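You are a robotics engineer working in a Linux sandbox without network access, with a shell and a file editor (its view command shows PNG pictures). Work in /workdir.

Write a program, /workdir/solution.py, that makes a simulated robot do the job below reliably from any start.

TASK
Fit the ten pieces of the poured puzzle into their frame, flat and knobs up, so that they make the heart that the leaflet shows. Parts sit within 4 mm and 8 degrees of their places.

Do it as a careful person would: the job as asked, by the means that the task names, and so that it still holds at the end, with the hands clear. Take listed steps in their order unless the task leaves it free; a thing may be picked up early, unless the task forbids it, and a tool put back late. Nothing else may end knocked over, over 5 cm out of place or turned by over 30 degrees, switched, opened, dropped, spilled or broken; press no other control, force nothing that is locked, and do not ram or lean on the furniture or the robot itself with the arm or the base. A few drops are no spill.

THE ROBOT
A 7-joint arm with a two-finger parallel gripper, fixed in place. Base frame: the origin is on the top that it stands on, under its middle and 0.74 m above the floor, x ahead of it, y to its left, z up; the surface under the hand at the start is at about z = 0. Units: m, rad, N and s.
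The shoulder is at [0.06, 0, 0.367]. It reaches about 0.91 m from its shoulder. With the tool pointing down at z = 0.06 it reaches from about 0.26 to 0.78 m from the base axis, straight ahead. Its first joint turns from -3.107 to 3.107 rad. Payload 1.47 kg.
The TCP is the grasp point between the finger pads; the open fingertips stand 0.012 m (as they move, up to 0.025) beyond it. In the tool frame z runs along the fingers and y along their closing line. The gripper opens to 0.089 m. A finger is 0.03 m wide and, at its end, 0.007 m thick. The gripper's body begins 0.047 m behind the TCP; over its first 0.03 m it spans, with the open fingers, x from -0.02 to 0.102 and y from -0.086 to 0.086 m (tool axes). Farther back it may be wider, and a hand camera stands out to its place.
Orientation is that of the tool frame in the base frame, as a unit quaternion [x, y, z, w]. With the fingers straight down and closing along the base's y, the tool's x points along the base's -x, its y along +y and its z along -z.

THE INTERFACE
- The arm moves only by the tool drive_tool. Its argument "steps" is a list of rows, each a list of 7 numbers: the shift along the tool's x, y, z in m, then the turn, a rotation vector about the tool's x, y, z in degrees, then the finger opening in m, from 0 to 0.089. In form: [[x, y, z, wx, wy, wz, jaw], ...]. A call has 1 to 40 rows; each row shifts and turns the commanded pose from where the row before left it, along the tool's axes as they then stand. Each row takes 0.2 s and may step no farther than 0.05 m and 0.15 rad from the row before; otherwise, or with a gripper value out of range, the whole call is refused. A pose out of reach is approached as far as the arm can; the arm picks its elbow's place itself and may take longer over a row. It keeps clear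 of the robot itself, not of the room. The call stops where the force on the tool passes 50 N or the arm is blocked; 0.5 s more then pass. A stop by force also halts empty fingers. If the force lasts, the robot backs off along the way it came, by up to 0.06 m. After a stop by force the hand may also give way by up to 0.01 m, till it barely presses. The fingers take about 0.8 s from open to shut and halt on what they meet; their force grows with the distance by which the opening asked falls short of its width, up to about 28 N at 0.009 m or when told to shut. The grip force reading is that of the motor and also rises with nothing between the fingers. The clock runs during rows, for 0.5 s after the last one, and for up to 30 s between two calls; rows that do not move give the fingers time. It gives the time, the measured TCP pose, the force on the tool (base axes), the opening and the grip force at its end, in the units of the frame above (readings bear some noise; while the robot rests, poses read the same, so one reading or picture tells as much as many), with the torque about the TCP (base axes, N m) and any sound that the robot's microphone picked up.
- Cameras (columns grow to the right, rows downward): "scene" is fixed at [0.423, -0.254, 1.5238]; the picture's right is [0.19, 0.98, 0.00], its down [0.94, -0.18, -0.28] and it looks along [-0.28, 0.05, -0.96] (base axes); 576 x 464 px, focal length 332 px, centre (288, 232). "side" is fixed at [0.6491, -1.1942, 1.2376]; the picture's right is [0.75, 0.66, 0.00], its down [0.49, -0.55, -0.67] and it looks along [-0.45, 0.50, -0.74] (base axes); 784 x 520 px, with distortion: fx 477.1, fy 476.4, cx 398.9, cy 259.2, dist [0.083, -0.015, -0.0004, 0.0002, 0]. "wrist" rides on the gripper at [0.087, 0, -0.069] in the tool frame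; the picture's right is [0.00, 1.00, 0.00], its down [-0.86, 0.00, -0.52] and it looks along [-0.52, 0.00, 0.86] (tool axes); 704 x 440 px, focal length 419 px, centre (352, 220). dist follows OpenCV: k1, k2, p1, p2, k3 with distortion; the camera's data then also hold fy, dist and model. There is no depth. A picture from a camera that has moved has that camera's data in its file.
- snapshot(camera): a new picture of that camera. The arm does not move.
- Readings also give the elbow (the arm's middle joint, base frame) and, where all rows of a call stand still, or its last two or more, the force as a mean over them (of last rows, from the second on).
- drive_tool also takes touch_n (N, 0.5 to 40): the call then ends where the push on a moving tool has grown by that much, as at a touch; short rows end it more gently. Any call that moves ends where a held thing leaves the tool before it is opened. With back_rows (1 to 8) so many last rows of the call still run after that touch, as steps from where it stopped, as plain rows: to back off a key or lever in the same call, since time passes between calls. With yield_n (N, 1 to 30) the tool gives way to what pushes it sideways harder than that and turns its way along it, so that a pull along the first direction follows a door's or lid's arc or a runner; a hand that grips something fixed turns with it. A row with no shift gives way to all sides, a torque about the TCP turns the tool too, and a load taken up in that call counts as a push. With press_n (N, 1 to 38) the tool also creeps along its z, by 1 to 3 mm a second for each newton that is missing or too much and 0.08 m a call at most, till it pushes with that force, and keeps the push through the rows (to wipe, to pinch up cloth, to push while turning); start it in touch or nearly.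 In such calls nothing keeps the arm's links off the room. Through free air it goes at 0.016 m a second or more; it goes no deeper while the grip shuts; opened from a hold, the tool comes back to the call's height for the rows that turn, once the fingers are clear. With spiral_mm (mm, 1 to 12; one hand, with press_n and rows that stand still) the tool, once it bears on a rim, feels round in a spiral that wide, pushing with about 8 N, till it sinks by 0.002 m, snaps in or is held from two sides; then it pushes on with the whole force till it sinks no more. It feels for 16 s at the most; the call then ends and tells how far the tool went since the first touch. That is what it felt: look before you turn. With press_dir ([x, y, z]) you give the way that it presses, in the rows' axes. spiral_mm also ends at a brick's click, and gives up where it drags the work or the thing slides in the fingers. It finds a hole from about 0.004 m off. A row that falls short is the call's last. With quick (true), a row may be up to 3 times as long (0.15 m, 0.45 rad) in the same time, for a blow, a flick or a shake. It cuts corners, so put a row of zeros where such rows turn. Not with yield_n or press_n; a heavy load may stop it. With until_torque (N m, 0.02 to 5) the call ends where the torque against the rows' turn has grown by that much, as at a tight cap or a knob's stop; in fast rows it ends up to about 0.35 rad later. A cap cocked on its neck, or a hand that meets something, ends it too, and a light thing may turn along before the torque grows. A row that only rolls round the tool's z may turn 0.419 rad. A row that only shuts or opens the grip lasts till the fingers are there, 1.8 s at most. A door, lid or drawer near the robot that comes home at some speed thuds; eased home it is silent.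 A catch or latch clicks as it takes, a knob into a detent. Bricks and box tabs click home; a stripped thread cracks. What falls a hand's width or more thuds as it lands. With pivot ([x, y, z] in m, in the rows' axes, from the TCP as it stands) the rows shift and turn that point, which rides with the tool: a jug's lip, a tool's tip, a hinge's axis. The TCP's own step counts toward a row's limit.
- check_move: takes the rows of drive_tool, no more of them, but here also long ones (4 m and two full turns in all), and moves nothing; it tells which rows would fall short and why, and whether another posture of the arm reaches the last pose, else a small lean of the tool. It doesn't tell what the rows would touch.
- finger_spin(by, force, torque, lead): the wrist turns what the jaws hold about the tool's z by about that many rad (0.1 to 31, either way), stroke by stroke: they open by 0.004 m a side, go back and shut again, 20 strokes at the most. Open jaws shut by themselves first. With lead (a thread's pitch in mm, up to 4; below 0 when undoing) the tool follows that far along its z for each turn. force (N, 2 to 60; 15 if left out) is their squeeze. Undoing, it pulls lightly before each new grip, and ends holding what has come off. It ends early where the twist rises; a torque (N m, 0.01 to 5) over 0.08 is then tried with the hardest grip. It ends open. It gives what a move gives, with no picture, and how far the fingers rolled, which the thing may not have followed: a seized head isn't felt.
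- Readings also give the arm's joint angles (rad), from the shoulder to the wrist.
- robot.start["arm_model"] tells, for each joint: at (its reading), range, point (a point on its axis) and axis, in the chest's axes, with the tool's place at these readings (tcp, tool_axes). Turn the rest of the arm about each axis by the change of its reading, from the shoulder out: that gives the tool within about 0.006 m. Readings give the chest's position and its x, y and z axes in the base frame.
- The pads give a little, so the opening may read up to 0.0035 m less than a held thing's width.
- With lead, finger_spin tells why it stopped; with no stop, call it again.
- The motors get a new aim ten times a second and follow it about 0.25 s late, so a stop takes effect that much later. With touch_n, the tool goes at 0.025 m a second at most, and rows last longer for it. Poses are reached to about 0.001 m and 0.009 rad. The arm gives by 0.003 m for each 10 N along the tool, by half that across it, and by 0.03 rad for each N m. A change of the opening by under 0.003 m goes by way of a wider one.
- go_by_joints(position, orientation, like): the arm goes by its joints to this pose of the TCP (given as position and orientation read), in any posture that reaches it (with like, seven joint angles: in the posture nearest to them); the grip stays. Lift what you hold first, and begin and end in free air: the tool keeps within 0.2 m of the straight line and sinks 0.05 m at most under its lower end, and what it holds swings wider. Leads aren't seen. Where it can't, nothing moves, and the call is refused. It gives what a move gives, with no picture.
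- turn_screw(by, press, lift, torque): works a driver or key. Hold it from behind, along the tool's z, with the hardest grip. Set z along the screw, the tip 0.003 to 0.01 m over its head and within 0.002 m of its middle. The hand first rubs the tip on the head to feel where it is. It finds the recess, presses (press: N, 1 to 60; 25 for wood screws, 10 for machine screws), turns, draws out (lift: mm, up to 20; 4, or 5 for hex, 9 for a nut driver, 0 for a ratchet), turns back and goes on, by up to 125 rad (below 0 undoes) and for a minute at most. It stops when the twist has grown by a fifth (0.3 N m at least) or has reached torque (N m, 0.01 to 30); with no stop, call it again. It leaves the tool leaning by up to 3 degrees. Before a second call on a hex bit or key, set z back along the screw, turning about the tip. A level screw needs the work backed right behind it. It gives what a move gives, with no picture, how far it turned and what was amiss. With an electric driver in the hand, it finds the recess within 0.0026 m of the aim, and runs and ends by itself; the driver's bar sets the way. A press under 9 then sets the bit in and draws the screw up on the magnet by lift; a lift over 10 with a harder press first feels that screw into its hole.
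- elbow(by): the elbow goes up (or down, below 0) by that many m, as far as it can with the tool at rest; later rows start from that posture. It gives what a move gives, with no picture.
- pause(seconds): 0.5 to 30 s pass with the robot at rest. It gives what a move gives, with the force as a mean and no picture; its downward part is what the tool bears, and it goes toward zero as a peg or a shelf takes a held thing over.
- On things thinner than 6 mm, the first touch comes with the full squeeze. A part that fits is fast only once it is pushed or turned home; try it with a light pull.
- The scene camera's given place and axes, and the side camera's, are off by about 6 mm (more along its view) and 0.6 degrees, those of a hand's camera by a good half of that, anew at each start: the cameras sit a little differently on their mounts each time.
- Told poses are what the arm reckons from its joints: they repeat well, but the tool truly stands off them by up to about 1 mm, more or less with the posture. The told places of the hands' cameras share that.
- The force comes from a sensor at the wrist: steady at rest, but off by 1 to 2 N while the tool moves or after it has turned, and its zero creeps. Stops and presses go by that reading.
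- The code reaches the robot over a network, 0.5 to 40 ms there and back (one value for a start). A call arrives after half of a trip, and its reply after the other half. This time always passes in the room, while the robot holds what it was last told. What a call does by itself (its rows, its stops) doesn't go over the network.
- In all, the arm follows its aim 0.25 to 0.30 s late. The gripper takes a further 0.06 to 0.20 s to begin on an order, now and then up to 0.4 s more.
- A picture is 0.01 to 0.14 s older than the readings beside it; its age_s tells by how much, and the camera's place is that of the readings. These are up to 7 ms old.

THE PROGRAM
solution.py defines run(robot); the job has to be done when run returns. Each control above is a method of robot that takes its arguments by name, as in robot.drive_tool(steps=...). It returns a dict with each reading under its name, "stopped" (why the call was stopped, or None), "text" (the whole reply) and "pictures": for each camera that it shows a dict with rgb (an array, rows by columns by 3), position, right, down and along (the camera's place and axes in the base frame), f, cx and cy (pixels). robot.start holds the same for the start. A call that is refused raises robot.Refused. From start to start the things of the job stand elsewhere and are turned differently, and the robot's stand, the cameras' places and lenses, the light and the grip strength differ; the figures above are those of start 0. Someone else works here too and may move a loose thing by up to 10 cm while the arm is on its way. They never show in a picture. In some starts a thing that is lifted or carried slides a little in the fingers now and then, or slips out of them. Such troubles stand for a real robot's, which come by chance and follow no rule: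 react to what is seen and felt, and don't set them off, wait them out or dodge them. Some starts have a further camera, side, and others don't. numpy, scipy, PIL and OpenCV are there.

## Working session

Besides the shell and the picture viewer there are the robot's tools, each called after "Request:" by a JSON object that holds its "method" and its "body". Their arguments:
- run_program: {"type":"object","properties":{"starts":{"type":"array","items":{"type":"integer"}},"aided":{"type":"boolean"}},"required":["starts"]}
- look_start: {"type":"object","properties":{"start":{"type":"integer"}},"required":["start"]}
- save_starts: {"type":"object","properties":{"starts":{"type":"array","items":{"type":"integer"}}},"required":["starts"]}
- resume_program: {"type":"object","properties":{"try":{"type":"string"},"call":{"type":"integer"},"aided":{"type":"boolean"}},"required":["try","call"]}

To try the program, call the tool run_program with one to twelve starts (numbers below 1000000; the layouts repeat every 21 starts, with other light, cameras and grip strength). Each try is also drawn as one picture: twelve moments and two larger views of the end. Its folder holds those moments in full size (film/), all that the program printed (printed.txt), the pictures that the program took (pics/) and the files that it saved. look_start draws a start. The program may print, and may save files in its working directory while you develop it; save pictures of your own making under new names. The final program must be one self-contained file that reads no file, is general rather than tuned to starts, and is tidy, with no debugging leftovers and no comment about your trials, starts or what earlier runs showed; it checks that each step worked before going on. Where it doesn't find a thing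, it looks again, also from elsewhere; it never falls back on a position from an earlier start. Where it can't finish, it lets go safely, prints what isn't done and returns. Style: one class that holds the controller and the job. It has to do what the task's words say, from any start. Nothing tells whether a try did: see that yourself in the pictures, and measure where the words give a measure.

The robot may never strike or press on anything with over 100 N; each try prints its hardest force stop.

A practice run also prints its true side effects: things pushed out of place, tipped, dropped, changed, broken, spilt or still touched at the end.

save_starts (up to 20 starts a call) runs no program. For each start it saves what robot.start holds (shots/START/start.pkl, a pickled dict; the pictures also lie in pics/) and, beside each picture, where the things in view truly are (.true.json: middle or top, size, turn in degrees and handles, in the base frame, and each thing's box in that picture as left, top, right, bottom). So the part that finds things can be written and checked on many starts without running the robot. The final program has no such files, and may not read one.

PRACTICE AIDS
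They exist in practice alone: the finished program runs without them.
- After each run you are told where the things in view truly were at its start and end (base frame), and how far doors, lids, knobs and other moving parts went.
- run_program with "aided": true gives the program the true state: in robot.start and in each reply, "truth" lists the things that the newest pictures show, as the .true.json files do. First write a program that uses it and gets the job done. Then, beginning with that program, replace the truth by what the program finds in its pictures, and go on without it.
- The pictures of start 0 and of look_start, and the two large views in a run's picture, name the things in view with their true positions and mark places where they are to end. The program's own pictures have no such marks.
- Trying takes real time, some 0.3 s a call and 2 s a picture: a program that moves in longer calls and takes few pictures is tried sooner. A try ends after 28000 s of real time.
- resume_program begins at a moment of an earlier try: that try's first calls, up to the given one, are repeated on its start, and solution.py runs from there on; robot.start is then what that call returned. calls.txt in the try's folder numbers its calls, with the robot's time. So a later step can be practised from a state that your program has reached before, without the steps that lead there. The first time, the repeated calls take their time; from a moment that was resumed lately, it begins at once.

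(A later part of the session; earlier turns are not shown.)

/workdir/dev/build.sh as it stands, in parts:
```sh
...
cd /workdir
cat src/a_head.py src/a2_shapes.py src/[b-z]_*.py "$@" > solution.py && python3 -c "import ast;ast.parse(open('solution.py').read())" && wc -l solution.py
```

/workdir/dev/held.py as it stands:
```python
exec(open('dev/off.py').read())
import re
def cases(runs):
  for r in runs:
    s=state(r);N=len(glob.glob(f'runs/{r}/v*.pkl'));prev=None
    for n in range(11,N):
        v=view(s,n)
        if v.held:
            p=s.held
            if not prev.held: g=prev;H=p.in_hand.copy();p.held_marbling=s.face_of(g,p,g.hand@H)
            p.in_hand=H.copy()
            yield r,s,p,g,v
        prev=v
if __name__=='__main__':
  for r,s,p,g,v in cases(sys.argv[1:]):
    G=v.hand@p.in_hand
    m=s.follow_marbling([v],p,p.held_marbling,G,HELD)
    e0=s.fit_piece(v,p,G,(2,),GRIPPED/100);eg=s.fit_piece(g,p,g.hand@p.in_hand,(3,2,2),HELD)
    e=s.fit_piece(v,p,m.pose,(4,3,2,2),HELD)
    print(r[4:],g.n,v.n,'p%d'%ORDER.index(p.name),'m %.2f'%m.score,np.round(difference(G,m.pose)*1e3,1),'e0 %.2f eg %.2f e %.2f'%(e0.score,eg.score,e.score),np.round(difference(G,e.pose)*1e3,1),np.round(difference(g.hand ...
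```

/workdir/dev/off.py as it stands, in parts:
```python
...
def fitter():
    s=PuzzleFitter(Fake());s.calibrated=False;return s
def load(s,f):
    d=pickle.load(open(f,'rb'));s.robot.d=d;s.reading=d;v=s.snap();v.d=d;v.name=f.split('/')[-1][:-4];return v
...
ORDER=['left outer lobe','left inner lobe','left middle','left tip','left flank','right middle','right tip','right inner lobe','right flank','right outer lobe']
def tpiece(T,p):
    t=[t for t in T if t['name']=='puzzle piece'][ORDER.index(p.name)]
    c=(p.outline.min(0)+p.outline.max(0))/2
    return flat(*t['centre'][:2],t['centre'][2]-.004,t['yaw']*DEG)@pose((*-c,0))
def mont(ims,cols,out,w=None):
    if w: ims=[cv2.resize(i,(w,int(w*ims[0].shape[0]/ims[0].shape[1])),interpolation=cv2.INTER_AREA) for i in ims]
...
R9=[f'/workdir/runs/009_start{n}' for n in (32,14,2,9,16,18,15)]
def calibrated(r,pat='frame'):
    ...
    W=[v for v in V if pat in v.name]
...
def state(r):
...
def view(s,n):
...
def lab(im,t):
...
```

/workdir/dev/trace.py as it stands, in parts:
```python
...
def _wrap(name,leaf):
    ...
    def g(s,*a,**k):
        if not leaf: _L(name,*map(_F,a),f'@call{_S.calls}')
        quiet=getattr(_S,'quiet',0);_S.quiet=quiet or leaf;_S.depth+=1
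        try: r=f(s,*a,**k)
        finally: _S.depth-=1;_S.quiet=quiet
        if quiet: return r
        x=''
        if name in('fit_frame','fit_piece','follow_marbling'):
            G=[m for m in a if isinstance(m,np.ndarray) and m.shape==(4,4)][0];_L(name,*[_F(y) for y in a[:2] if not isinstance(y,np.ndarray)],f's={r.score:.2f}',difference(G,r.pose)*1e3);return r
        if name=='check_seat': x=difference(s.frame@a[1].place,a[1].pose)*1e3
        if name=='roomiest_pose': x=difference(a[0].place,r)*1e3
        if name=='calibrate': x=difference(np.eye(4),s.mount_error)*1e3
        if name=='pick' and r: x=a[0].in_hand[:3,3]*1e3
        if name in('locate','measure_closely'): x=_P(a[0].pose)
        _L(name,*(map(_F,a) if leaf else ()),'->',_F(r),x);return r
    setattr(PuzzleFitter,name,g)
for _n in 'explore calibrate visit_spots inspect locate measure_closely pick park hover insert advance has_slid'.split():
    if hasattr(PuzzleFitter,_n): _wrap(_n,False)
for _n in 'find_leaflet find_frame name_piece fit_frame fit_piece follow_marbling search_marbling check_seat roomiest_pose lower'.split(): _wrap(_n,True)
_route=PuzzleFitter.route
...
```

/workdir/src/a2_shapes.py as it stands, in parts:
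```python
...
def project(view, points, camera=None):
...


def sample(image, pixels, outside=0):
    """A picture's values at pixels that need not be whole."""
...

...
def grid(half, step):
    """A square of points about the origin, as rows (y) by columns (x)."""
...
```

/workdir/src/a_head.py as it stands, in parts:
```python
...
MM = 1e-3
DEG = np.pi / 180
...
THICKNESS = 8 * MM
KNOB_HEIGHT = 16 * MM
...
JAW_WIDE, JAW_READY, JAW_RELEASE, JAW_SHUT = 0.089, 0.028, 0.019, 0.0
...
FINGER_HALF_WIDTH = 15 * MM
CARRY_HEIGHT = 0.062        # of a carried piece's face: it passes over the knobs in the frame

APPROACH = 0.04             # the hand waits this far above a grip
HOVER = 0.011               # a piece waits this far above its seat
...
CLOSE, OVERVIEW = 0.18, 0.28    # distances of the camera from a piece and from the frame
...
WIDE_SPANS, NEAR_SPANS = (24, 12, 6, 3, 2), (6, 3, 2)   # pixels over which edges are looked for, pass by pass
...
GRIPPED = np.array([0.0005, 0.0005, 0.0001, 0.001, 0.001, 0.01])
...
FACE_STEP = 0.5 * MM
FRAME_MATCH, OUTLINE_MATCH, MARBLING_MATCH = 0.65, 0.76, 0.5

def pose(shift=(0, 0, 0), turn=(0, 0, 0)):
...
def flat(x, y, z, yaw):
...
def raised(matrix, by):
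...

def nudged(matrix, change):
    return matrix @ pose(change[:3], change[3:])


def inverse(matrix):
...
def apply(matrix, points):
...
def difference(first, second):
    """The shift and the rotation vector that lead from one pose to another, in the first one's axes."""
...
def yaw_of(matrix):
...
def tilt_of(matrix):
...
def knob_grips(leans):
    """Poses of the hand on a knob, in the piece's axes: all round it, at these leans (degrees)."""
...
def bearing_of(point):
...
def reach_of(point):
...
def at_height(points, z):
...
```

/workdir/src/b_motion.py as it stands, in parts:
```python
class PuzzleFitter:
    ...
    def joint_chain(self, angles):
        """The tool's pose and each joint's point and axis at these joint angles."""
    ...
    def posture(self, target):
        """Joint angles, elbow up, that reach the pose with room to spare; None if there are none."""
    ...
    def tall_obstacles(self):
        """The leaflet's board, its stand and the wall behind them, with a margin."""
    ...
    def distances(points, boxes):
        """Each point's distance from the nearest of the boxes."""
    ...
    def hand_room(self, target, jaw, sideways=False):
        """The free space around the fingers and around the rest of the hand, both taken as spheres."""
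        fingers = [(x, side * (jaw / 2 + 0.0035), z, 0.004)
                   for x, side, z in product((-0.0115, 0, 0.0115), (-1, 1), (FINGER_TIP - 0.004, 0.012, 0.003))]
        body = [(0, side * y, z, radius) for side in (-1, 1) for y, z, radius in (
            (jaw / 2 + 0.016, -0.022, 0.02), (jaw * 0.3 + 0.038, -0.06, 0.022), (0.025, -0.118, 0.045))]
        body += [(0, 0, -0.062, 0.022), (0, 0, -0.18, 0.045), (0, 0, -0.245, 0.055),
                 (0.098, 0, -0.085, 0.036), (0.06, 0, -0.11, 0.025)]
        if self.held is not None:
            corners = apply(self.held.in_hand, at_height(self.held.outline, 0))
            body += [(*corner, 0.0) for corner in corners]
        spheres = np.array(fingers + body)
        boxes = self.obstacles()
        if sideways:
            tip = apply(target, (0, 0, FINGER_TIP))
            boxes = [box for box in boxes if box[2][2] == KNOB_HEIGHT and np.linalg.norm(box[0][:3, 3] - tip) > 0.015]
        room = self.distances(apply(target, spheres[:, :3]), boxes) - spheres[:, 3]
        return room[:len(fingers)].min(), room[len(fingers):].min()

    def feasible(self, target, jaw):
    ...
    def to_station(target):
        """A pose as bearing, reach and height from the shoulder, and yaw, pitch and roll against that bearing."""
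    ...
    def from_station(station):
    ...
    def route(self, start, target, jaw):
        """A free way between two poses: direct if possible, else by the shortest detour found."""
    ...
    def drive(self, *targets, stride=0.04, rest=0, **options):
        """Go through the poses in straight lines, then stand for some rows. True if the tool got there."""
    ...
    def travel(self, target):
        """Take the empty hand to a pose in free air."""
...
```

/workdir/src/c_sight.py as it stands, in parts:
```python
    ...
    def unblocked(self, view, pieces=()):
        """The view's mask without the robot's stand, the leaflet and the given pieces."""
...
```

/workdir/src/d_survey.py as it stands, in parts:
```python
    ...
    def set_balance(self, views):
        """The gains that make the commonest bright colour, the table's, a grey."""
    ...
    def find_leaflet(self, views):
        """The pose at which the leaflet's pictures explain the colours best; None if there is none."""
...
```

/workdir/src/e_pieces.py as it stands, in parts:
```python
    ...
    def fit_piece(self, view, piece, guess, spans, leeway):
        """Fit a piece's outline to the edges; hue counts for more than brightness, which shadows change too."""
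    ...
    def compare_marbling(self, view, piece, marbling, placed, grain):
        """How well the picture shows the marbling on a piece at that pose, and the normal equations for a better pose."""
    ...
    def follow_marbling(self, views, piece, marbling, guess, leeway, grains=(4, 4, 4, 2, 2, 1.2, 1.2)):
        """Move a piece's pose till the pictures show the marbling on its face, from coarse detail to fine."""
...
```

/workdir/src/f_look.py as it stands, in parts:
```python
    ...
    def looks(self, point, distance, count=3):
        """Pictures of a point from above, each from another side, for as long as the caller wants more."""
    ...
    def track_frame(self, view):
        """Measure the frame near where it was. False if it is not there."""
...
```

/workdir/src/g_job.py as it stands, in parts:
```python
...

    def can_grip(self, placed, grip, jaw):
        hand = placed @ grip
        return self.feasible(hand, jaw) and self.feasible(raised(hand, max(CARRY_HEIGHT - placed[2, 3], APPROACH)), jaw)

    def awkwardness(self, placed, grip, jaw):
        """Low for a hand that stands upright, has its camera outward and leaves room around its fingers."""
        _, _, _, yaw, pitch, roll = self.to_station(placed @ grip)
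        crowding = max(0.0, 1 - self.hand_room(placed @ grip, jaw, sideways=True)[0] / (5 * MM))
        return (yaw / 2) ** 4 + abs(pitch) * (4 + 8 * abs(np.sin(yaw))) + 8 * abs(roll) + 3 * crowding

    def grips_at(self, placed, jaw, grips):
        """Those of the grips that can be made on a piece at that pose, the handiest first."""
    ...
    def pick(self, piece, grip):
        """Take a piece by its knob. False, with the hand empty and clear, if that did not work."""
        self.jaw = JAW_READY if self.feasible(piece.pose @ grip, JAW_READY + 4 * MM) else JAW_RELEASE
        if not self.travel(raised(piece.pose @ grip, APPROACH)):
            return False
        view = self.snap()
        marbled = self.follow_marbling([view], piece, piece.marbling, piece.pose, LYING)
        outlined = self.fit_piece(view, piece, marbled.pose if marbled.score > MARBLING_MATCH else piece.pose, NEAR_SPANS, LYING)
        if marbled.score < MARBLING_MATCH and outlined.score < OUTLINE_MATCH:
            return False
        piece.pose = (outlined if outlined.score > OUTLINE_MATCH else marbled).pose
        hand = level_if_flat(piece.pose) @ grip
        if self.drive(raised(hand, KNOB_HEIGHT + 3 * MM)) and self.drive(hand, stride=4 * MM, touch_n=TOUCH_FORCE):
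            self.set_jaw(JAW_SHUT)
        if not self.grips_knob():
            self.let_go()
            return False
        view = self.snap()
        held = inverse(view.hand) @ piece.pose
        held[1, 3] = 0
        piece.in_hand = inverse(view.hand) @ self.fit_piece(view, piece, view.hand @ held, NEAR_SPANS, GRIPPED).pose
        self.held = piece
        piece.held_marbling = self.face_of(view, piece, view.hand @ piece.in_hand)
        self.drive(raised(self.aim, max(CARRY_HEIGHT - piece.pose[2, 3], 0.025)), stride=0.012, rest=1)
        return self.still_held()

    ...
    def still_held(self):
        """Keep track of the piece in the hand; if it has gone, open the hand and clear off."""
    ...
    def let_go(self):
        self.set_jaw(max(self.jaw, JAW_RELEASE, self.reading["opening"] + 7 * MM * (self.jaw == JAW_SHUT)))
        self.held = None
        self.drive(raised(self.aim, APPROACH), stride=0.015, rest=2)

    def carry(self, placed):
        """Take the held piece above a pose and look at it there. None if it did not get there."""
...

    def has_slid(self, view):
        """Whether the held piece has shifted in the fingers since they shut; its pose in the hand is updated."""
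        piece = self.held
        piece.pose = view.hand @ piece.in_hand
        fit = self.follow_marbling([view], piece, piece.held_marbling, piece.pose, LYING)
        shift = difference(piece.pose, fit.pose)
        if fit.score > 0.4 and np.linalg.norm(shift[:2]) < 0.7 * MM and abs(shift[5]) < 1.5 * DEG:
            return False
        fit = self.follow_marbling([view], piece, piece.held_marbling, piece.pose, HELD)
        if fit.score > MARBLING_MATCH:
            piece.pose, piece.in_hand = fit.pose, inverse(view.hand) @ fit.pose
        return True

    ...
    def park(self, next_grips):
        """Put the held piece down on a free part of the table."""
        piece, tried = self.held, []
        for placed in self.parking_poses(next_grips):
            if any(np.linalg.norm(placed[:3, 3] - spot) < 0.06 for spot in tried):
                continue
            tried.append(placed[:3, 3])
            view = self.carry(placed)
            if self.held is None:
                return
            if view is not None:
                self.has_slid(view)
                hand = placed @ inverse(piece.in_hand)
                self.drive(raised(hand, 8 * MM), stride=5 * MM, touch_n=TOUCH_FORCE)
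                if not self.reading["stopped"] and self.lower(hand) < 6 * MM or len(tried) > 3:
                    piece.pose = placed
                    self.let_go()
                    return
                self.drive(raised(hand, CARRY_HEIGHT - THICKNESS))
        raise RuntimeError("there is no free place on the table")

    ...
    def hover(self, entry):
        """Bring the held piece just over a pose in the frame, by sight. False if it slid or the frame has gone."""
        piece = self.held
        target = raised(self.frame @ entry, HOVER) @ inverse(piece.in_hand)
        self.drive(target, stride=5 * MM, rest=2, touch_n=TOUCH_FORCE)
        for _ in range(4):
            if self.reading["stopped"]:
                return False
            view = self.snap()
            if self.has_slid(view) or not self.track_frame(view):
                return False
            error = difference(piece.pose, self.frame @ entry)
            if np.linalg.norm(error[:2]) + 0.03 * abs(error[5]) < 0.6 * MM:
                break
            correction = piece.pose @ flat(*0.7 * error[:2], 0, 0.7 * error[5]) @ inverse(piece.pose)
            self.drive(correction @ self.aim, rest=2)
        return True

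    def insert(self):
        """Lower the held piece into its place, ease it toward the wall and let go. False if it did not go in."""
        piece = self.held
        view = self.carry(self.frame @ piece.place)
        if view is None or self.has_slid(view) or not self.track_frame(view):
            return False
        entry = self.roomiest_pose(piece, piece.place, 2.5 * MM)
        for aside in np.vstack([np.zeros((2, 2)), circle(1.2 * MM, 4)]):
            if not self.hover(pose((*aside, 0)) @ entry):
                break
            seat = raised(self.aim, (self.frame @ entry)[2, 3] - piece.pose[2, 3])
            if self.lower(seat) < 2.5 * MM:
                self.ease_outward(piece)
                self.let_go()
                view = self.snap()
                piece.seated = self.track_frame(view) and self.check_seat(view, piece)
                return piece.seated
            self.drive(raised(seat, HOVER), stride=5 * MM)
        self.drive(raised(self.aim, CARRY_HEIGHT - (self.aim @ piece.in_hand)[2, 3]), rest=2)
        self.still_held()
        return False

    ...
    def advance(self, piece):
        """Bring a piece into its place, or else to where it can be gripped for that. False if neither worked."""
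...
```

```bash
cd /workdir && cat > dev/ed.py <<'E'
def ed(p,*pairs):
    p='/workdir/src/'+p;s=open(p).read()
    for a,b in zip(pairs[::2],pairs[1::2]):
        assert s.count(a)==1,(s.count(a),a)
        s=s.replace(a,b)
    open(p,'w').write(s)
def method(p,name,new):
    import re
    p='/workdir/src/'+p;s=open(p).read()
    m=re.search(r'(    @staticmethod\n)?    def '+name+r'\(.*?(?=\n    def |\n    @|\n    # ---|\n\ndef |\Z)',s,re.S)
    s=s[:m.start()]+(new.strip('\n')+'\n' if new else '')+s[m.end()+(0 if new else 1):]
    open(p,'w').write(s)
E
python3 - <<'E'
exec(open('/workdir/dev/ed.py').read())
ed('a_head.py','''def nudged(''','''def withdrawn(hand, rise):
    """The hand lifted by a piece's thickness and drawn back along its fingers for the rest of the rise."""
    return raised(hand, THICKNESS) @ pose((0, 0, (rise - THICKNESS) / hand[2, 2]))


def nudged(''','CARRY_HEIGHT = 0.062','CARRY_HEIGHT = 0.066',
'''HELD = ''','''SLID = np.array([0.0001, 0.0001, 0.005, 0.002, 0.002, 0.2])
HELD = ''')
ed('b_motion.py','''        if self.held is not None:
            corners''','''        if self.held is not None and jaw < JAW_RELEASE:
            corners''')
method('g_job.py','can_grip','''
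    def can_grip(self, placed, grip, jaw):
        hand = placed @ grip
        rise = max(CARRY_HEIGHT - placed[2, 3], APPROACH)
        return all(self.feasible(one, jaw) for one in (hand, withdrawn(hand, rise), withdrawn(hand, rise / 2)))
''')
method('g_job.py','awkwardness','''
    def awkwardness(self, placed, grip, jaw):
        """Low for a hand that stands upright, has its camera outward and leaves room around itself."""
        _, _, _, yaw, pitch, roll = self.to_station(placed @ grip)
        crowding = np.maximum(0, 1 - np.divide(self.hand_room(placed @ grip, jaw, sideways=True), (5 * MM, 8 * MM)))
        return (yaw / 2) ** 4 + abs(pitch) * (4 + 8 * abs(np.sin(yaw))) + 8 * abs(roll) + 3 * crowding.sum()
''')
ed('b_motion.py','''            boxes = [box for box in boxes if box[2][2] == KNOB_HEIGHT and np.linalg.norm(box[0][:3, 3] - tip) > 0.015]
''','''            boxes = [box for box in boxes if box[2][2] > 0 and np.linalg.norm(box[0][:3, 3] - tip) > 0.015]
''')
method('g_job.py','has_slid','''
    def follow_held(self, view):
        """Measure the held piece in the hand. False if it hangs askew or cannot be made out.

        It may sit as it did, have slid along and about its knob, or have shifted in any way: each of these is
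        believed only if it explains the outline and the marbling clearly better than the one before.
        """
        piece = self.held
        before = view.hand @ piece.in_hand

        def candidate(guess, leeway, doubt):
            marbled = self.follow_marbling([view], piece, piece.held_marbling, guess, leeway, grains=(4, 4, 2, 2))
            fit = self.fit_piece(view, piece, marbled.pose, NEAR_SPANS, leeway)
            likeness = self.compare_marbling(view, piece, piece.held_marbling, fit.pose, 1.2)[0]
            return SimpleNamespace(pose=fit.pose, score=(fit.score + likeness) / 2 - doubt)

        candidates = [candidate(before, GRIPPED / 5, 0)]
        candidates[0].pose = before
        candidates += [candidate(before @ pose((0, 0, -slide * MM)), SLID, 0.06) for slide in (0, 3.5, 7)]
        candidates.append(candidate(max(candidates, key=lambda one: one.score).pose, HELD, 0.14))
        best = max(candidates, key=lambda one: one.score)
        piece.pose = best.pose if best.score > HELD_MATCH else before
        piece.in_hand = inverse(view.hand) @ piece.pose
        self.dbg = np.array([one.score for one in candidates]), difference(before, piece.pose) * 1e3
        return best.score > HELD_MATCH and tilt_of(piece.pose) < 3 * DEG
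''')
ed('a_head.py','MARBLING_MATCH = 0.65, 0.76, 0.5','MARBLING_MATCH, HELD_MATCH = 0.65, 0.76, 0.5, 0.45')
ed('g_job.py','self.travel(raised(piece.pose @ grip, APPROACH))','self.travel(withdrawn(piece.pose @ grip, APPROACH))',
'self.drive(raised(hand, KNOB_HEIGHT + 3 * MM))','self.drive(withdrawn(hand, KNOB_HEIGHT + 3 * MM))',
'self.drive(raised(self.aim, max(CARRY_HEIGHT','self.drive(raised(self.aim, THICKNESS), withdrawn(self.aim, max(CARRY_HEIGHT',
'self.drive(raised(self.aim, APPROACH), stride','self.drive(withdrawn(self.aim, APPROACH), stride',
'''                self.has_slid(view)
''','''                self.follow_held(view)
''',
'if self.has_slid(view) or not self.track_frame(view):','if not self.follow_held(view) or not self.track_frame(view):',
'if view is None or self.has_slid(view) or','if view is None or not self.follow_held(view) or',
'''            error = difference(piece.pose, self.frame @ entry)
            if np.linalg.norm(error[:2]) + 0.03 * abs(error[5]) < 0.6 * MM:
                break
            correction = piece.pose @ flat(*0.7 * error[:2], 0, 0.7 * error[5]) @ inverse(piece.pose)
''','''            error = difference(piece.pose, raised(self.frame @ entry, HOVER))
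            if np.linalg.norm(error[:2]) + 0.03 * abs(error[5]) < 0.6 * MM:
                break
            correction = piece.pose @ flat(*0.7 * error[[0, 1, 2, 5]]) @ inverse(piece.pose)
''')
E
sed -i "s/advance has_slid'/advance'/; s/roomiest_pose lower'/roomiest_pose lower follow_held'/; s/        if name=='calibrate'/        if name=='follow_held': x=f'{s.dbg[0]} {s.dbg[1] if abs(s.dbg[1]).max()>1e-3 else \"\"}'+(' SLID' if abs(s.dbg[1]).max()>1e-3 else '')\n&/" dev/trace.py
cat > t.py <<'E'
__name__='x';exec(open('dev/held.py').read())
t=time.time();k=0;mx=[]
for r,s,p,g,v in cases(['010_start0']+[f'011_start{n}' for n in range(2,8)]):
    ok=s.follow_held(v);k+=1
    if not ok or abs(s.dbg[1]).max()>1e-3: print(r,g.n,v.n,ORDER.index(p.name),ok,*s.dbg)
    else: mx.append((s.dbg[0][0],s.dbg[0][1:].max()-s.dbg[0][0]))
print(k,(time.time()-t)/k,np.percentile(mx,[0,5,50,95,100],axis=0).T)
E
python3 t.py
```

```text
010_start0 52 53 6 True [0.63 0.74 0.75 0.74 0.68] [ 0.01 -0.02 -0.14  0.28  0.18 45.34]
010_start0 52 54 6 True [0.67 0.74 0.74 0.74 0.69] [ 0.03 -0.03 -0.12  0.47  0.4  46.69]
010_start0 66 67 4 True [0.45 0.71 0.71 0.71 0.63] [  0.04  -0.01  -1.48   0.31   0.4  -64.67]
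010_start0 66 68 4 True [0.18 0.76 0.76 0.76 0.64] [  0.03  -0.04  -5.8    0.39   0.74 -82.08]
010_start0 85 86 8 True [0.21 0.78 0.78 0.78 0.7 ] [ 0.02  0.1  -5.6  -0.16  0.35 35.61]
010_start0 85 87 8 True [0.19 0.77 0.77 0.77 0.55] [-0.04  0.06 -5.56 -0.13 -0.22 35.97]
010_start0 115 116 0 True [0.08 0.74 0.74 0.74 0.68] [ 0.06  0.07 -6.6   0.14 -0.11  0.78]
010_start0 115 117 0 True [0.08 0.75 0.75 0.75 0.71] [ 0.06  0.02 -6.79  0.3   0.14 -1.72]
010_start0 126 127 9 True [0.67 0.69 0.68 0.69 0.69] [ -0.02  -0.02  -0.18   0.01   0.01 -23.16]
010_start0 142 144 7 True [0.38 0.77 0.77 0.76 0.7 ] [ 0.01  0.01 -3.55  0.02  0.11 -0.09]
010_start0 142 145 7 True [0.31 0.83 0.83 0.83 0.75] [-0.02 -0.02 -3.37  0.28 -0.33  0.33]
011_start2 47 51 4 True [0.8  0.81 0.8  0.78 0.72] [-0.11 -0.05 -0.02  0.73 -0.45  6.35]
011_start2 47 52 4 True [0.81 0.81 0.8  0.79 0.72] [-0.12 -0.06 -0.02  0.81 -0.54  6.52]
011_start2 61 62 8 True [0.68 0.77 0.77 0.78 0.71] [-0.05  0.02 -0.32 -0.28  0.15 27.07]
011_start2 61 63 8 True [0.69 0.75 0.75 0.69 0.7 ] [-0.05 -0.05 -0.37  0.04 -0.39 27.13]
011_start2 61 64 8 True [0.71 0.75 0.75 0.75 0.71] [-0.06 -0.03 -0.37 -0.14 -0.26 27.91]
011_start3 26 27 3 True [0.39 0.8  0.79 0.79 0.72] [-0.04  0.02 -2.69 -0.25 -0.18  0.73]
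011_start3 26 28 3 True [0.03 0.75 0.75 0.75 0.69] [-0.08 -0.01 -4.97 -0.18 -0.47  5.25]
011_start3 31 32 3 True [-0.    0.86  0.86  0.86  0.78] [ 0.    0.03 -5.84  0.06 -0.1   2.4 ]
011_start3 31 33 3 True [-0.01  0.86  0.86  0.86  0.78] [-0.07 -0.   -5.96  0.06 -0.41  7.42]
011_start3 43 44 6 True [0.77 0.77 0.77 0.77 0.7 ] [ 0.06 -0.16 -0.26  0.35 -0.03  8.93]
011_start3 52 55 4 False [0.81 0.75 0.74 0.75 0.68] [-0. -0.  0. -0. -0. -0.]
011_start5 65 68 2 True [0.72 0.72 0.72 0.72 0.65] [-0.03  0.02 -0.06 -0.01  0.11 -9.15]
011_start6 26 27 3 True [0.48 0.69 0.7  0.69 0.68] [ 0.04  0.02 -0.54 -0.2   0.06 44.84]
011_start6 26 28 3 False [0.52 0.75 0.76 0.76 0.73] [ 0.11  0.05 -0.56 -0.3   0.18 45.9 ]
011_start6 46 47 4 True [0.46 0.68 0.68 0.69 0.62] [  0.01   0.01  -0.31  -0.36   0.67 -60.33]
011_start6 46 48 4 True [0.22 0.78 0.78 0.78 0.71] [  0.01  -0.05  -3.73   0.53   0.7  -91.93]
151 0.39010790325947947 [[ 0.68  0.73  0.83  0.9   0.95]
 [-0.1  -0.09 -0.06 -0.04 -0.  ]]
```

```bash
cd /workdir && ls shots/3/pics; cat > dev/plan.py <<'E'
exec(open('dev/off.py').read())
import json
def truths(n):
    best=None
    T={}
    for f in glob.glob(f'shots/{n}/pics/*.true.json'):
        t=json.load(open(f));t=t if isinstance(t,list) else t.get('things',t)
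        for name in {x['name'] for x in t}:
            l=[x for x in t if x['name']==name]
            if len(l)>len(T.get(name,[])): T[name]=l
    return T
for n in map(int,sys.argv[1:]):
    T=truths(n);s=fitter();t=T['puzzle frame'][0];s.frame=flat(*t['centre'][:2],.026,t['yaw']*DEG)
    if 'puzzle leaflet' in T: t=T['puzzle leaflet'][0];s.leaflet=flat(*t['centre'][:2],0,t['yaw']*DEG)@pose((0,-.1005,0))
    print(n,len(T['puzzle piece']),s.leaflet is not None)
E
python3 dev/plan.py $(seq 0 20)
```

```text
000_scene.json
000_scene.png
000_scene.true.json
000_side.json
000_side.png
000_side.true.json
000_wrist.json
000_wrist.png
000_wrist.true.json
0 10 True
1 10 True
2 10 True
3 10 True
4 10 False
5 10 False
6 10 False
7 10 False
8 10 False
9 10 True
10 10 False
11 10 True
12 10 True
13 10 True
14 10 True
15 10 True
16 10 True
17 10 True
18 10 False
19 10 True
20 10 False
```

```bash
cd /workdir && sed -i '$ d' dev/plan.py && cat >> dev/plan.py <<'E'
    R=[r for r in sorted(glob.glob('runs/*/state.pkl')) if int(r.split('start')[1].split('/')[0])%21==n]
    if R: o=state(R[-1].split('/')[1]);s.leaflet=o.leaflet;s.table_spots=o.table_spots
    else:
        g=at_height(grid(.45,.02).reshape(-1,2),THICKNESS)
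        s.table_spots=apply(s.leaflet,g[(g[:,1]<-.09)]) if s.leaflet is not None else g[np.linalg.norm(g,axis=1)<.3]+(*s.frame[:2,3],0)
    for p in s.pieces: p.pose=tpiece(T['puzzle piece'],p)
    s.aim=s.from_station([0,.33,.36,0,0,0]);out=[]
    def drive(*t,**k):
        if t: s.aim=t[-1]
        s.reading={'stopped':None,'opening':.012 if s.jaw==0 else s.jaw,'position':s.aim[:3,3]};return True
    def travel(t):
        w=s.route(s.aim,t,s.jaw)
        if w is None: out.append('NOROUTE');return False
        return drive(t)
    def pick(p,g):
        s.jaw=JAW_READY if s.feasible(p.pose@g,JAW_READY+4*MM) else JAW_RELEASE
        if not travel(withdrawn(p.pose@g,APPROACH)): return False
        st=s.to_station(p.pose@g)
        if abs(st[4:]).max()>.01: out.append(f'p{ORDER.index(p.name)}(r{st[1]:.2f} y{st[3]/DEG:.0f} p{st[4]/DEG:.0f} room{s.hand_room(p.pose@g,s.jaw)[1]*1e3:.0f})')
        s.held=p;p.in_hand=inverse(g);s.jaw=0;drive(withdrawn(p.pose@g,CARRY_HEIGHT-THICKNESS));return s.still_held()
    def insert():
        p=s.held
        if s.carry(s.frame@p.place) is None: out.append('NOCARRY');return False
        p.pose=s.frame@p.place;drive(p.pose@inverse(p.in_hand));s.let_go();p.seated=True;return True
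    s.drive,s.travel,s.pick,s.insert=drive,travel,pick,insert;s.snap=lambda:1;s.follow_held=lambda v:True
    t0=time.time()
    for p in s.pieces:
        k=len(list(s.looks(p.pose[:3,3],CLOSE,2)))
        if k<2: out.append(f'LOOKS{k}')
    for p in s.pieces:
        for k in range(3):
            if not s.advance(p): out.append(f'FAIL p{ORDER.index(p.name)} {p.pose[:2,3]}');break
            next(s.looks(s.frame[:3,3],OVERVIEW))
            if p.seated: break
    print(n,round(time.time()-t0),*out,flush=True)
E
(python3 dev/plan.py $(seq 0 10) > /tmp/p1 2>&1 & python3 dev/plan.py $(seq 11 20) > /tmp/p2 2>&1; wait); cat /tmp/p1 /tmp/p2
```

```text
0 4
1 4
2 6 p0(r0.77 y-5 p-24 room23)
3 6 p8(r0.14 y0 p24 room15) p2(r0.21 y-1 p12 room23)
4 6 p2(r0.18 y-32 p12 room13) p0(r0.72 y-7 p-12 room22)
5 6 p0(r0.79 y1 p-24 room24) p9(r0.72 y7 p-12 room22)
6 6 p8(r0.25 y2 p24 room8) p0(r0.72 y-6 p-12 room20) p9(r0.75 y3 p-12 room22)
7 5 p8(r0.12 y-11 p24 room12)
8 5 p4(r0.19 y-3 p12 room22)
9 5 p7(r0.80 y4 p-24 room23)
10 5 p5(r0.21 y5 p12 room6) p2(r0.13 y-4 p24 room15)
11 6 p8(r0.11 y-6 p24 room16) p2(r0.18 y3 p12 room22)
12 6 p8(r0.19 y-38 p12 room9) p0(r0.75 y6 p-12 room22)
13 6 p2(r0.19 y3 p12 room22) p0(r0.72 y2 p-12 room22)
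14 6 p8(r0.14 y-6 p24 room18) p0(r0.74 y0 p-12 room22)
15 6 p8(r0.16 y-41 p24 room10) p0(r0.76 y2 p-24 room23)
16 6 p8(r0.14 y-3 p24 room23) p1(r0.74 y-7 p-12 room17)
17 8 p3(r0.20 y-6 p12 room22) p4(r0.19 y-7 p12 room22) p2(r0.20 y1 p12 room23) FAIL p0 [ 0.47 -0.63]
18 6 p6(r0.78 y2 p-24 room23) p0(r0.79 y7 p-24 room24)
19 6 p6(r0.73 y1 p-12 room22) p1(r0.79 y6 p-24 room23)
20 5 p0(r0.76 y-5 p-24 room24)
```

```bash
cd /workdir && cat > t.py <<'E'
import sys;sys.argv=['x','17']
exec(open('dev/plan.py').read())
p=P(s,0);print(apply(inverse(s.leaflet),p.pose[:3,3]),reach_of(p.pose[:3,3]),bearing_of(p.pose[:3,3])/DEG,yaw_of(s.leaflet)/DEG)
for lean in (12,-12,24,-24,34,-34):
    for g in knob_grips((lean,)):
        h=p.pose@g;q=s.posture(h)
        if q is not None:
            pts=s.joint_chain(q)[1]
            print(lean,s.to_station(h)[3:]/DEG,np.array(s.hand_room(h,JAW_RELEASE))*1e3,s.distances(np.linspace(pts[3],pts[4],5),s.tall_obstacles()).min().round(3),s.can_grip(p.pose,g,JAW_RELEASE))
E
python3 t.py
```

```text
17 7 p3(r0.20 y-6 p12 room22) p4(r0.19 y-7 p12 room22) p2(r0.20 y1 p12 room23) FAIL p0 [ 0.47 -0.63]
[0.28 0.08 0.01] 0.7480342663046107 -57.201330145572854 -90.0
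12 [-34.85 -12.     0.  ] [  2.88 -10.96] 0.099 False
12 [-19.83 -12.     0.  ] [  2.33 -16.82] 0.108 False
12 [ -4.81 -12.     0.  ] [  2.36 -20.59] 0.115 False
12 [ 10.22 -12.     0.  ] [  2.33 -21.97] 0.121 False
12 [ 25.24 -12.     0.  ] [  2.88 -19.22] 0.126 False
-12 [145.15  12.     0.  ] [  2.88 -36.  ] 0.1 False
-12 [160.17  12.     0.  ] [  2.33 -36.  ] 0.108 False
-12 [-154.76   12.      0.  ] [  2.88 -19.22] 0.126 False
24 [-49.97 -24.    -0.  ] [  4.   -37.66] 0.082 False
24 [-34.92 -24.     0.  ] [  3.   -36.17] 0.1 False
24 [-19.87 -24.    -0.  ] [  2.86 -41.39] 0.113 False
24 [ -4.82 -24.     0.  ] [  3.42 -42.8 ] 0.122 False
24 [ 10.24 -24.     0.  ] [  2.86 -31.09] 0.127 False
24 [ 25.29 -24.     0.  ] [  3. -18.] 0.135 False
24 [ 40.34 -24.    -0.  ] [  4.   -12.98] 0.146 False
24 [ 55.38 -24.     0.  ] [ 3.   -7.84] 0.155 False
-24 [-139.66   24.      0.  ] [  4.   -12.98] 0.146 False
-24 [-124.62   24.     -0.  ] [ 3.   -7.84] 0.155 False
-24 [130.03  24.     0.  ] [  4.   -37.66] 0.082 False
-24 [145.08  24.    -0.  ] [  3.   -36.17] 0.1 False
-24 [160.13  24.     0.  ] [  2.86 -41.39] 0.114 False
-24 [-169.76   24.      0.  ] [  2.86 -31.09] 0.127 False
-24 [-154.71   24.      0.  ] [  3. -18.] 0.135 False
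34 [-65.31 -34.     0.  ] [  2.93 -55.  ] 0.041 False
34 [-50.23 -34.     0.  ] [  4. -45.] 0.073 False
34 [-35.12 -34.    -0.  ] [  2.93 -45.  ] 0.102 False
34 [-19.99 -34.     0.  ] [  2.68 -45.  ] 0.123 False
34 [ -4.85 -34.    -0.  ] [  3.38 -40.26] 0.125 False
34 [ 10.3 -34.    0. ] [  2.68 -23.48] 0.122 False
34 [ 25.44 -34.     0.  ] [  2.93 -21.95] 0.133 False
34 [ 40.57 -34.     0.  ] [  4.   -16.97] 0.153 False
34 [ 55.67 -34.     0.  ] [ 2.93 -7.72] 0.17 False
-34 [-139.43   34.     -0.  ] [  4.   -16.97] 0.153 False
-34 [-124.33   34.      0.  ] [ 2.93 -7.72] 0.17 False
-34 [114.69  34.     0.  ] [  2.93 -55.  ] 0.041 False
-34 [129.77  34.     0.  ] [  4. -45.] 0.073 False
-34 [144.88  34.     0.  ] [  2.93 -45.  ] 0.102 False
-34 [160.01  34.     0.  ] [  2.68 -45.  ] 0.124 False
-34 [175.15  34.     0.  ] [  3.38 -40.26] 0.13 False
-34 [-169.7   34.     0. ] [  2.68 -23.48] 0.121 False
-34 [-154.56   34.      0.  ] [  2.93 -21.95] 0.133 False
```

```bash
cd /workdir && ls shots/17/pics; python3 - <<'E'
import cv2,glob,numpy as np
ims=[cv2.imread(f) for f in sorted(glob.glob('/workdir/shots/17/pics/*.png'))]
ims=[cv2.resize(i,(int(i.shape[1]*700/i.shape[0]),700),interpolation=cv2.INTER_CUBIC) for i in ims[:2]]
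cv2.imwrite('/workdir/v/m1.png',np.hstack(ims))
E
```

```text
000_scene.json
000_scene.png
000_scene.true.json
000_side.json
000_side.png
000_side.true.json
000_wrist.json
000_wrist.png
000_wrist.true.json
```

View /workdir/v/m1.png

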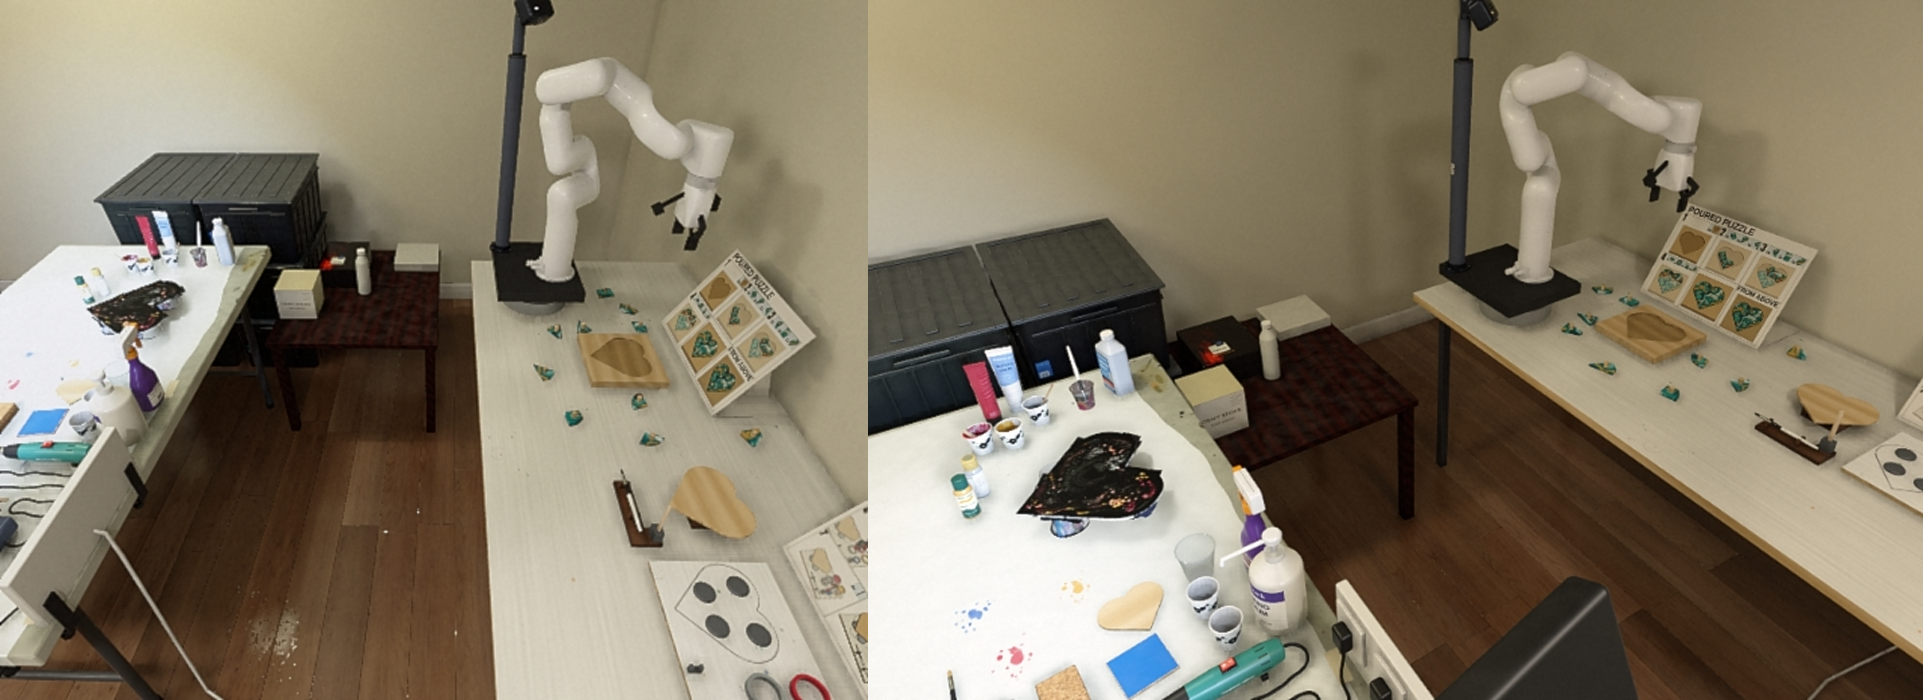

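```bash
cd /workdir && cat > t.py <<'E'
exec(open('dev/off.py').read())
ims=[]
def strip(s,V):
    pts=apply(s.leaflet,at_height(np.stack(np.meshgrid(np.arange(-.6,.6,.0015),np.arange(.32,0,-.0015)),-1),0))
    best=np.full(pts.shape[:2],1e9);im=np.zeros((*pts.shape[:2],3))
    for v in V:
        px=project(v,pts);m=sample(s.unblocked(v),px)>.9;d=np.linalg.norm(pts-v.camera[:3,3],axis=2);k=m&(d<best);im[k]=sample(v.rgb,px)[k];best[k]=d[k]
    for y in (.19,.21,.23,.25): im[int((.32-y)/.0015),::6]=(255,0,0)
    return im
for r in ['010_start0']+[f'011_start{n}' for n in range(2,8)]:
    s=state(r);ims.append(lab(strip(s,[view(s,n) for n in range(11)]),r))
for r in R9:
    s,V=calibrated(r);s.set_balance(V[:11]);s.leaflet=s.find_leaflet(V[:11]);ims.append(lab(strip(s,V[:11]),r[-8:]))
mont(ims,2,'v/m1.png')
E
python3 t.py
```

```text
(no output)
```

View /workdir/v/m1.png

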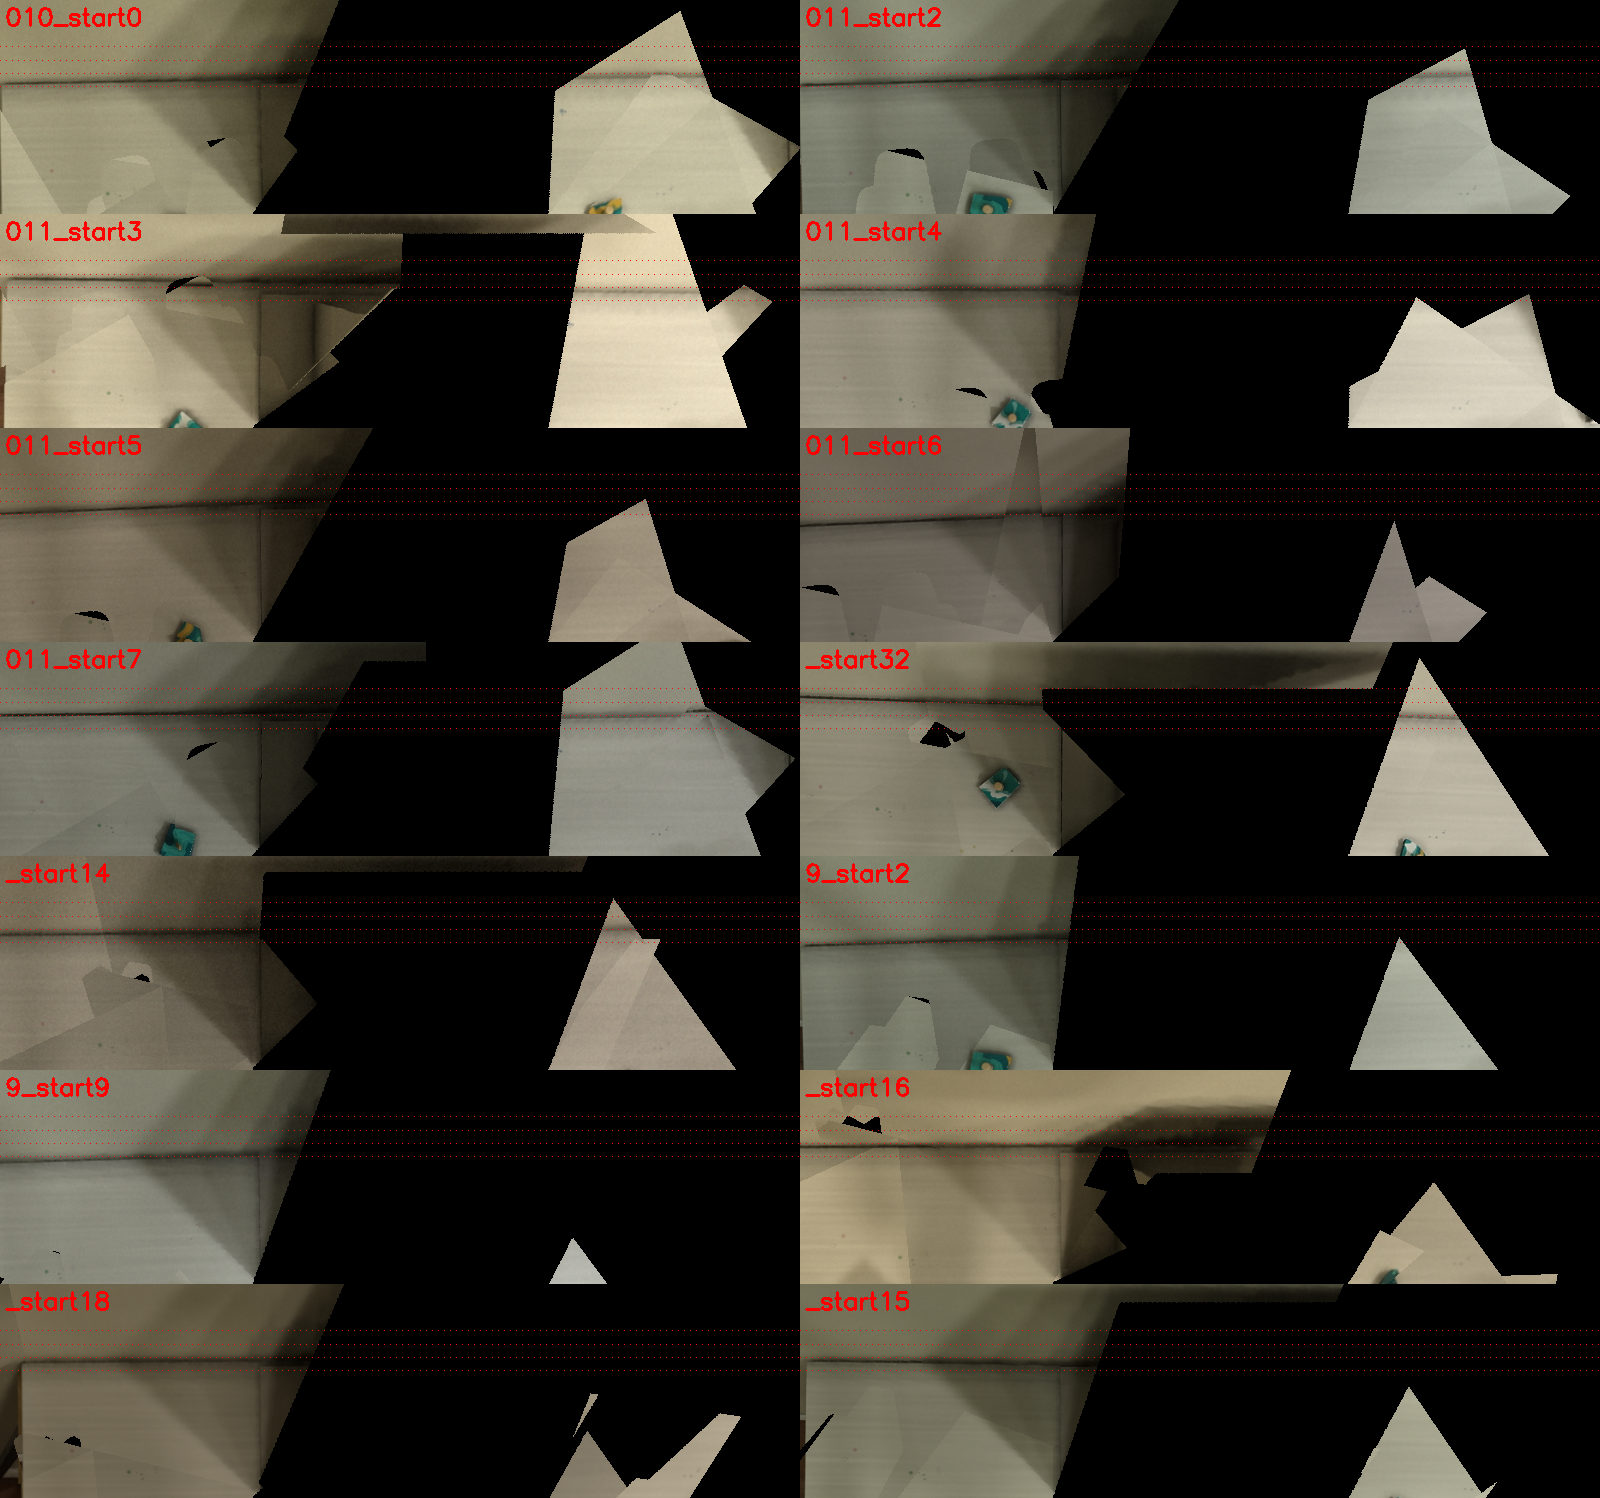

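```bash
cd /workdir && cat > t.py <<'E'
import sys;sys.argv=['x','17']
exec(open('dev/plan.py').read().replace("import json","import json;exec(src.replace('> 0.640','> 0.66'))"))
p=P(s,0);p.pose=tpiece(T['puzzle piece'],p)
for lean in (6,9,12,15,18,24,29,34):
    for g in knob_grips((lean,)):
        h=p.pose@g;q=s.posture(h)
        if q is not None and s.hand_room(h,JAW_RELEASE)[1]>-.012:
            pts=s.joint_chain(q)[1]
            print(lean,s.to_station(h)[3:]/DEG,np.array(s.hand_room(h,JAW_RELEASE))*1e3,s.distances(np.linspace(pts[3],pts[4],5),s.tall_obstacles()).min().round(3),np.linalg.norm(pts[4]-pts[0]).round(3),q)
print(s.arm.limits)
for j4 in np.arange(-.1,1.2,.1):
    pts=s.joint_chain(np.array([0,0,0,j4,0,0,0]))[1];print(round(j4,1),np.linalg.norm(pts[4]-pts[0]).round(4),end='; ')
E
python3 t.py; python3 - <<'E'
import cv2,glob,numpy as np
a=cv2.imread('/workdir/shots/17/pics/000_side.png')[60:170,545:655]
b=cv2.imread('/workdir/shots/17/pics/000_scene.png')[70:180,400:510]
print(glob.glob('/workdir/runs/011_start3/film/*'))
cv2.imwrite('/workdir/v/m1.png',cv2.resize(np.hstack([a,b]),None,fx=6,fy=6,interpolation=cv2.INTER_CUBIC))
E
```

```text
17 6 p3(r0.20 y-6 p12 room22) p4(r0.19 y-7 p12 room22) p2(r0.20 y1 p12 room23) FAIL p0 [ 0.47 -0.63]
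9 [-34.83  -9.     0.  ] [ 2.96 -4.6 ] 0.1 0.648 [-0.97  1.48 -0.02  0.52 -0.09  1.02  0.68]
9 [-19.82  -9.     0.  ] [  2.2  -10.62] 0.106 0.643 [-0.98  1.4  -0.01  0.66 -0.06  0.93  0.39]
12 [-34.85 -12.     0.  ] [  2.88 -10.96] 0.099 0.639 [-0.96  1.36 -0.02  0.76 -0.14  0.87  0.72]
15 [ 40.27 -15.     0.  ] [  4.   -11.48] 0.135 0.634 [-1.06  1.32  0.04  0.84  0.2   0.8  -0.88]
15 [ 55.29 -15.     0.  ] [ 2.89 -7.48] 0.14 0.645 [-1.07  1.43  0.04  0.61  0.23  0.98 -1.15]
18 [ 40.29 -18.     0.  ] [  4.   -10.94] 0.14 0.626 [-1.07  1.28  0.05  0.93  0.26  0.72 -0.94]
18 [ 55.31 -18.     0.  ] [ 2.98 -7.6 ] 0.146 0.64 [-1.09  1.38  0.05  0.73  0.29  0.9  -1.21]
24 [ 55.38 -24.     0.  ] [ 3.   -7.84] 0.155 0.631 [-1.12  1.32  0.07  0.87  0.42  0.8  -1.34]
29 [ 55.52 -29.     0.  ] [ 3.03 -8.09] 0.163 0.625 [-1.15  1.29  0.1   0.95  0.54  0.74 -1.47]
34 [ 55.67 -34.     0.  ] [ 2.93 -7.72] 0.17 0.62 [-1.18  1.27  0.12  1.    0.66  0.71 -1.6 ]
[[-3.05 -2.02 -3.05 -0.05 -3.05 -1.66 -3.05]
 [ 3.05  2.06  3.05  3.16  3.05  3.11  3.05]]
-0.1 0.6289; 0.0 0.6361; 0.1 0.6417; 0.2 0.6457; 0.3 0.6481; 0.4 0.6489; 0.5 0.6481; 0.6 0.6457; 0.7 0.6417; 0.8 0.6361; 0.9 0.6289; 1.0 0.6201; 1.1 0.6098; ['/workdir/runs/011_start3/film/11_355s.png', '/workdir/runs/011_start3/film/03_66s.png', '/workdir/runs/011_start3/film/09_258s.png', '/workdir/runs/011_start3/film/08_218s.png', '/workdir/runs/011_start3/film/10_305s.png', '/workdir/runs/011_start3/film/07_183s.png', '/workdir/runs/011_start3/film/05_112s.png', '/workdir/runs/011_start3/film/00_0s.png', '/workdir/runs/011_start3/film/06_153s.png', '/workdir/runs/011_start3/film/02_40s.png', '/workdir/runs/011_start3/film/01_18s.png', '/workdir/runs/011_start3/film/04_85s.png']
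```

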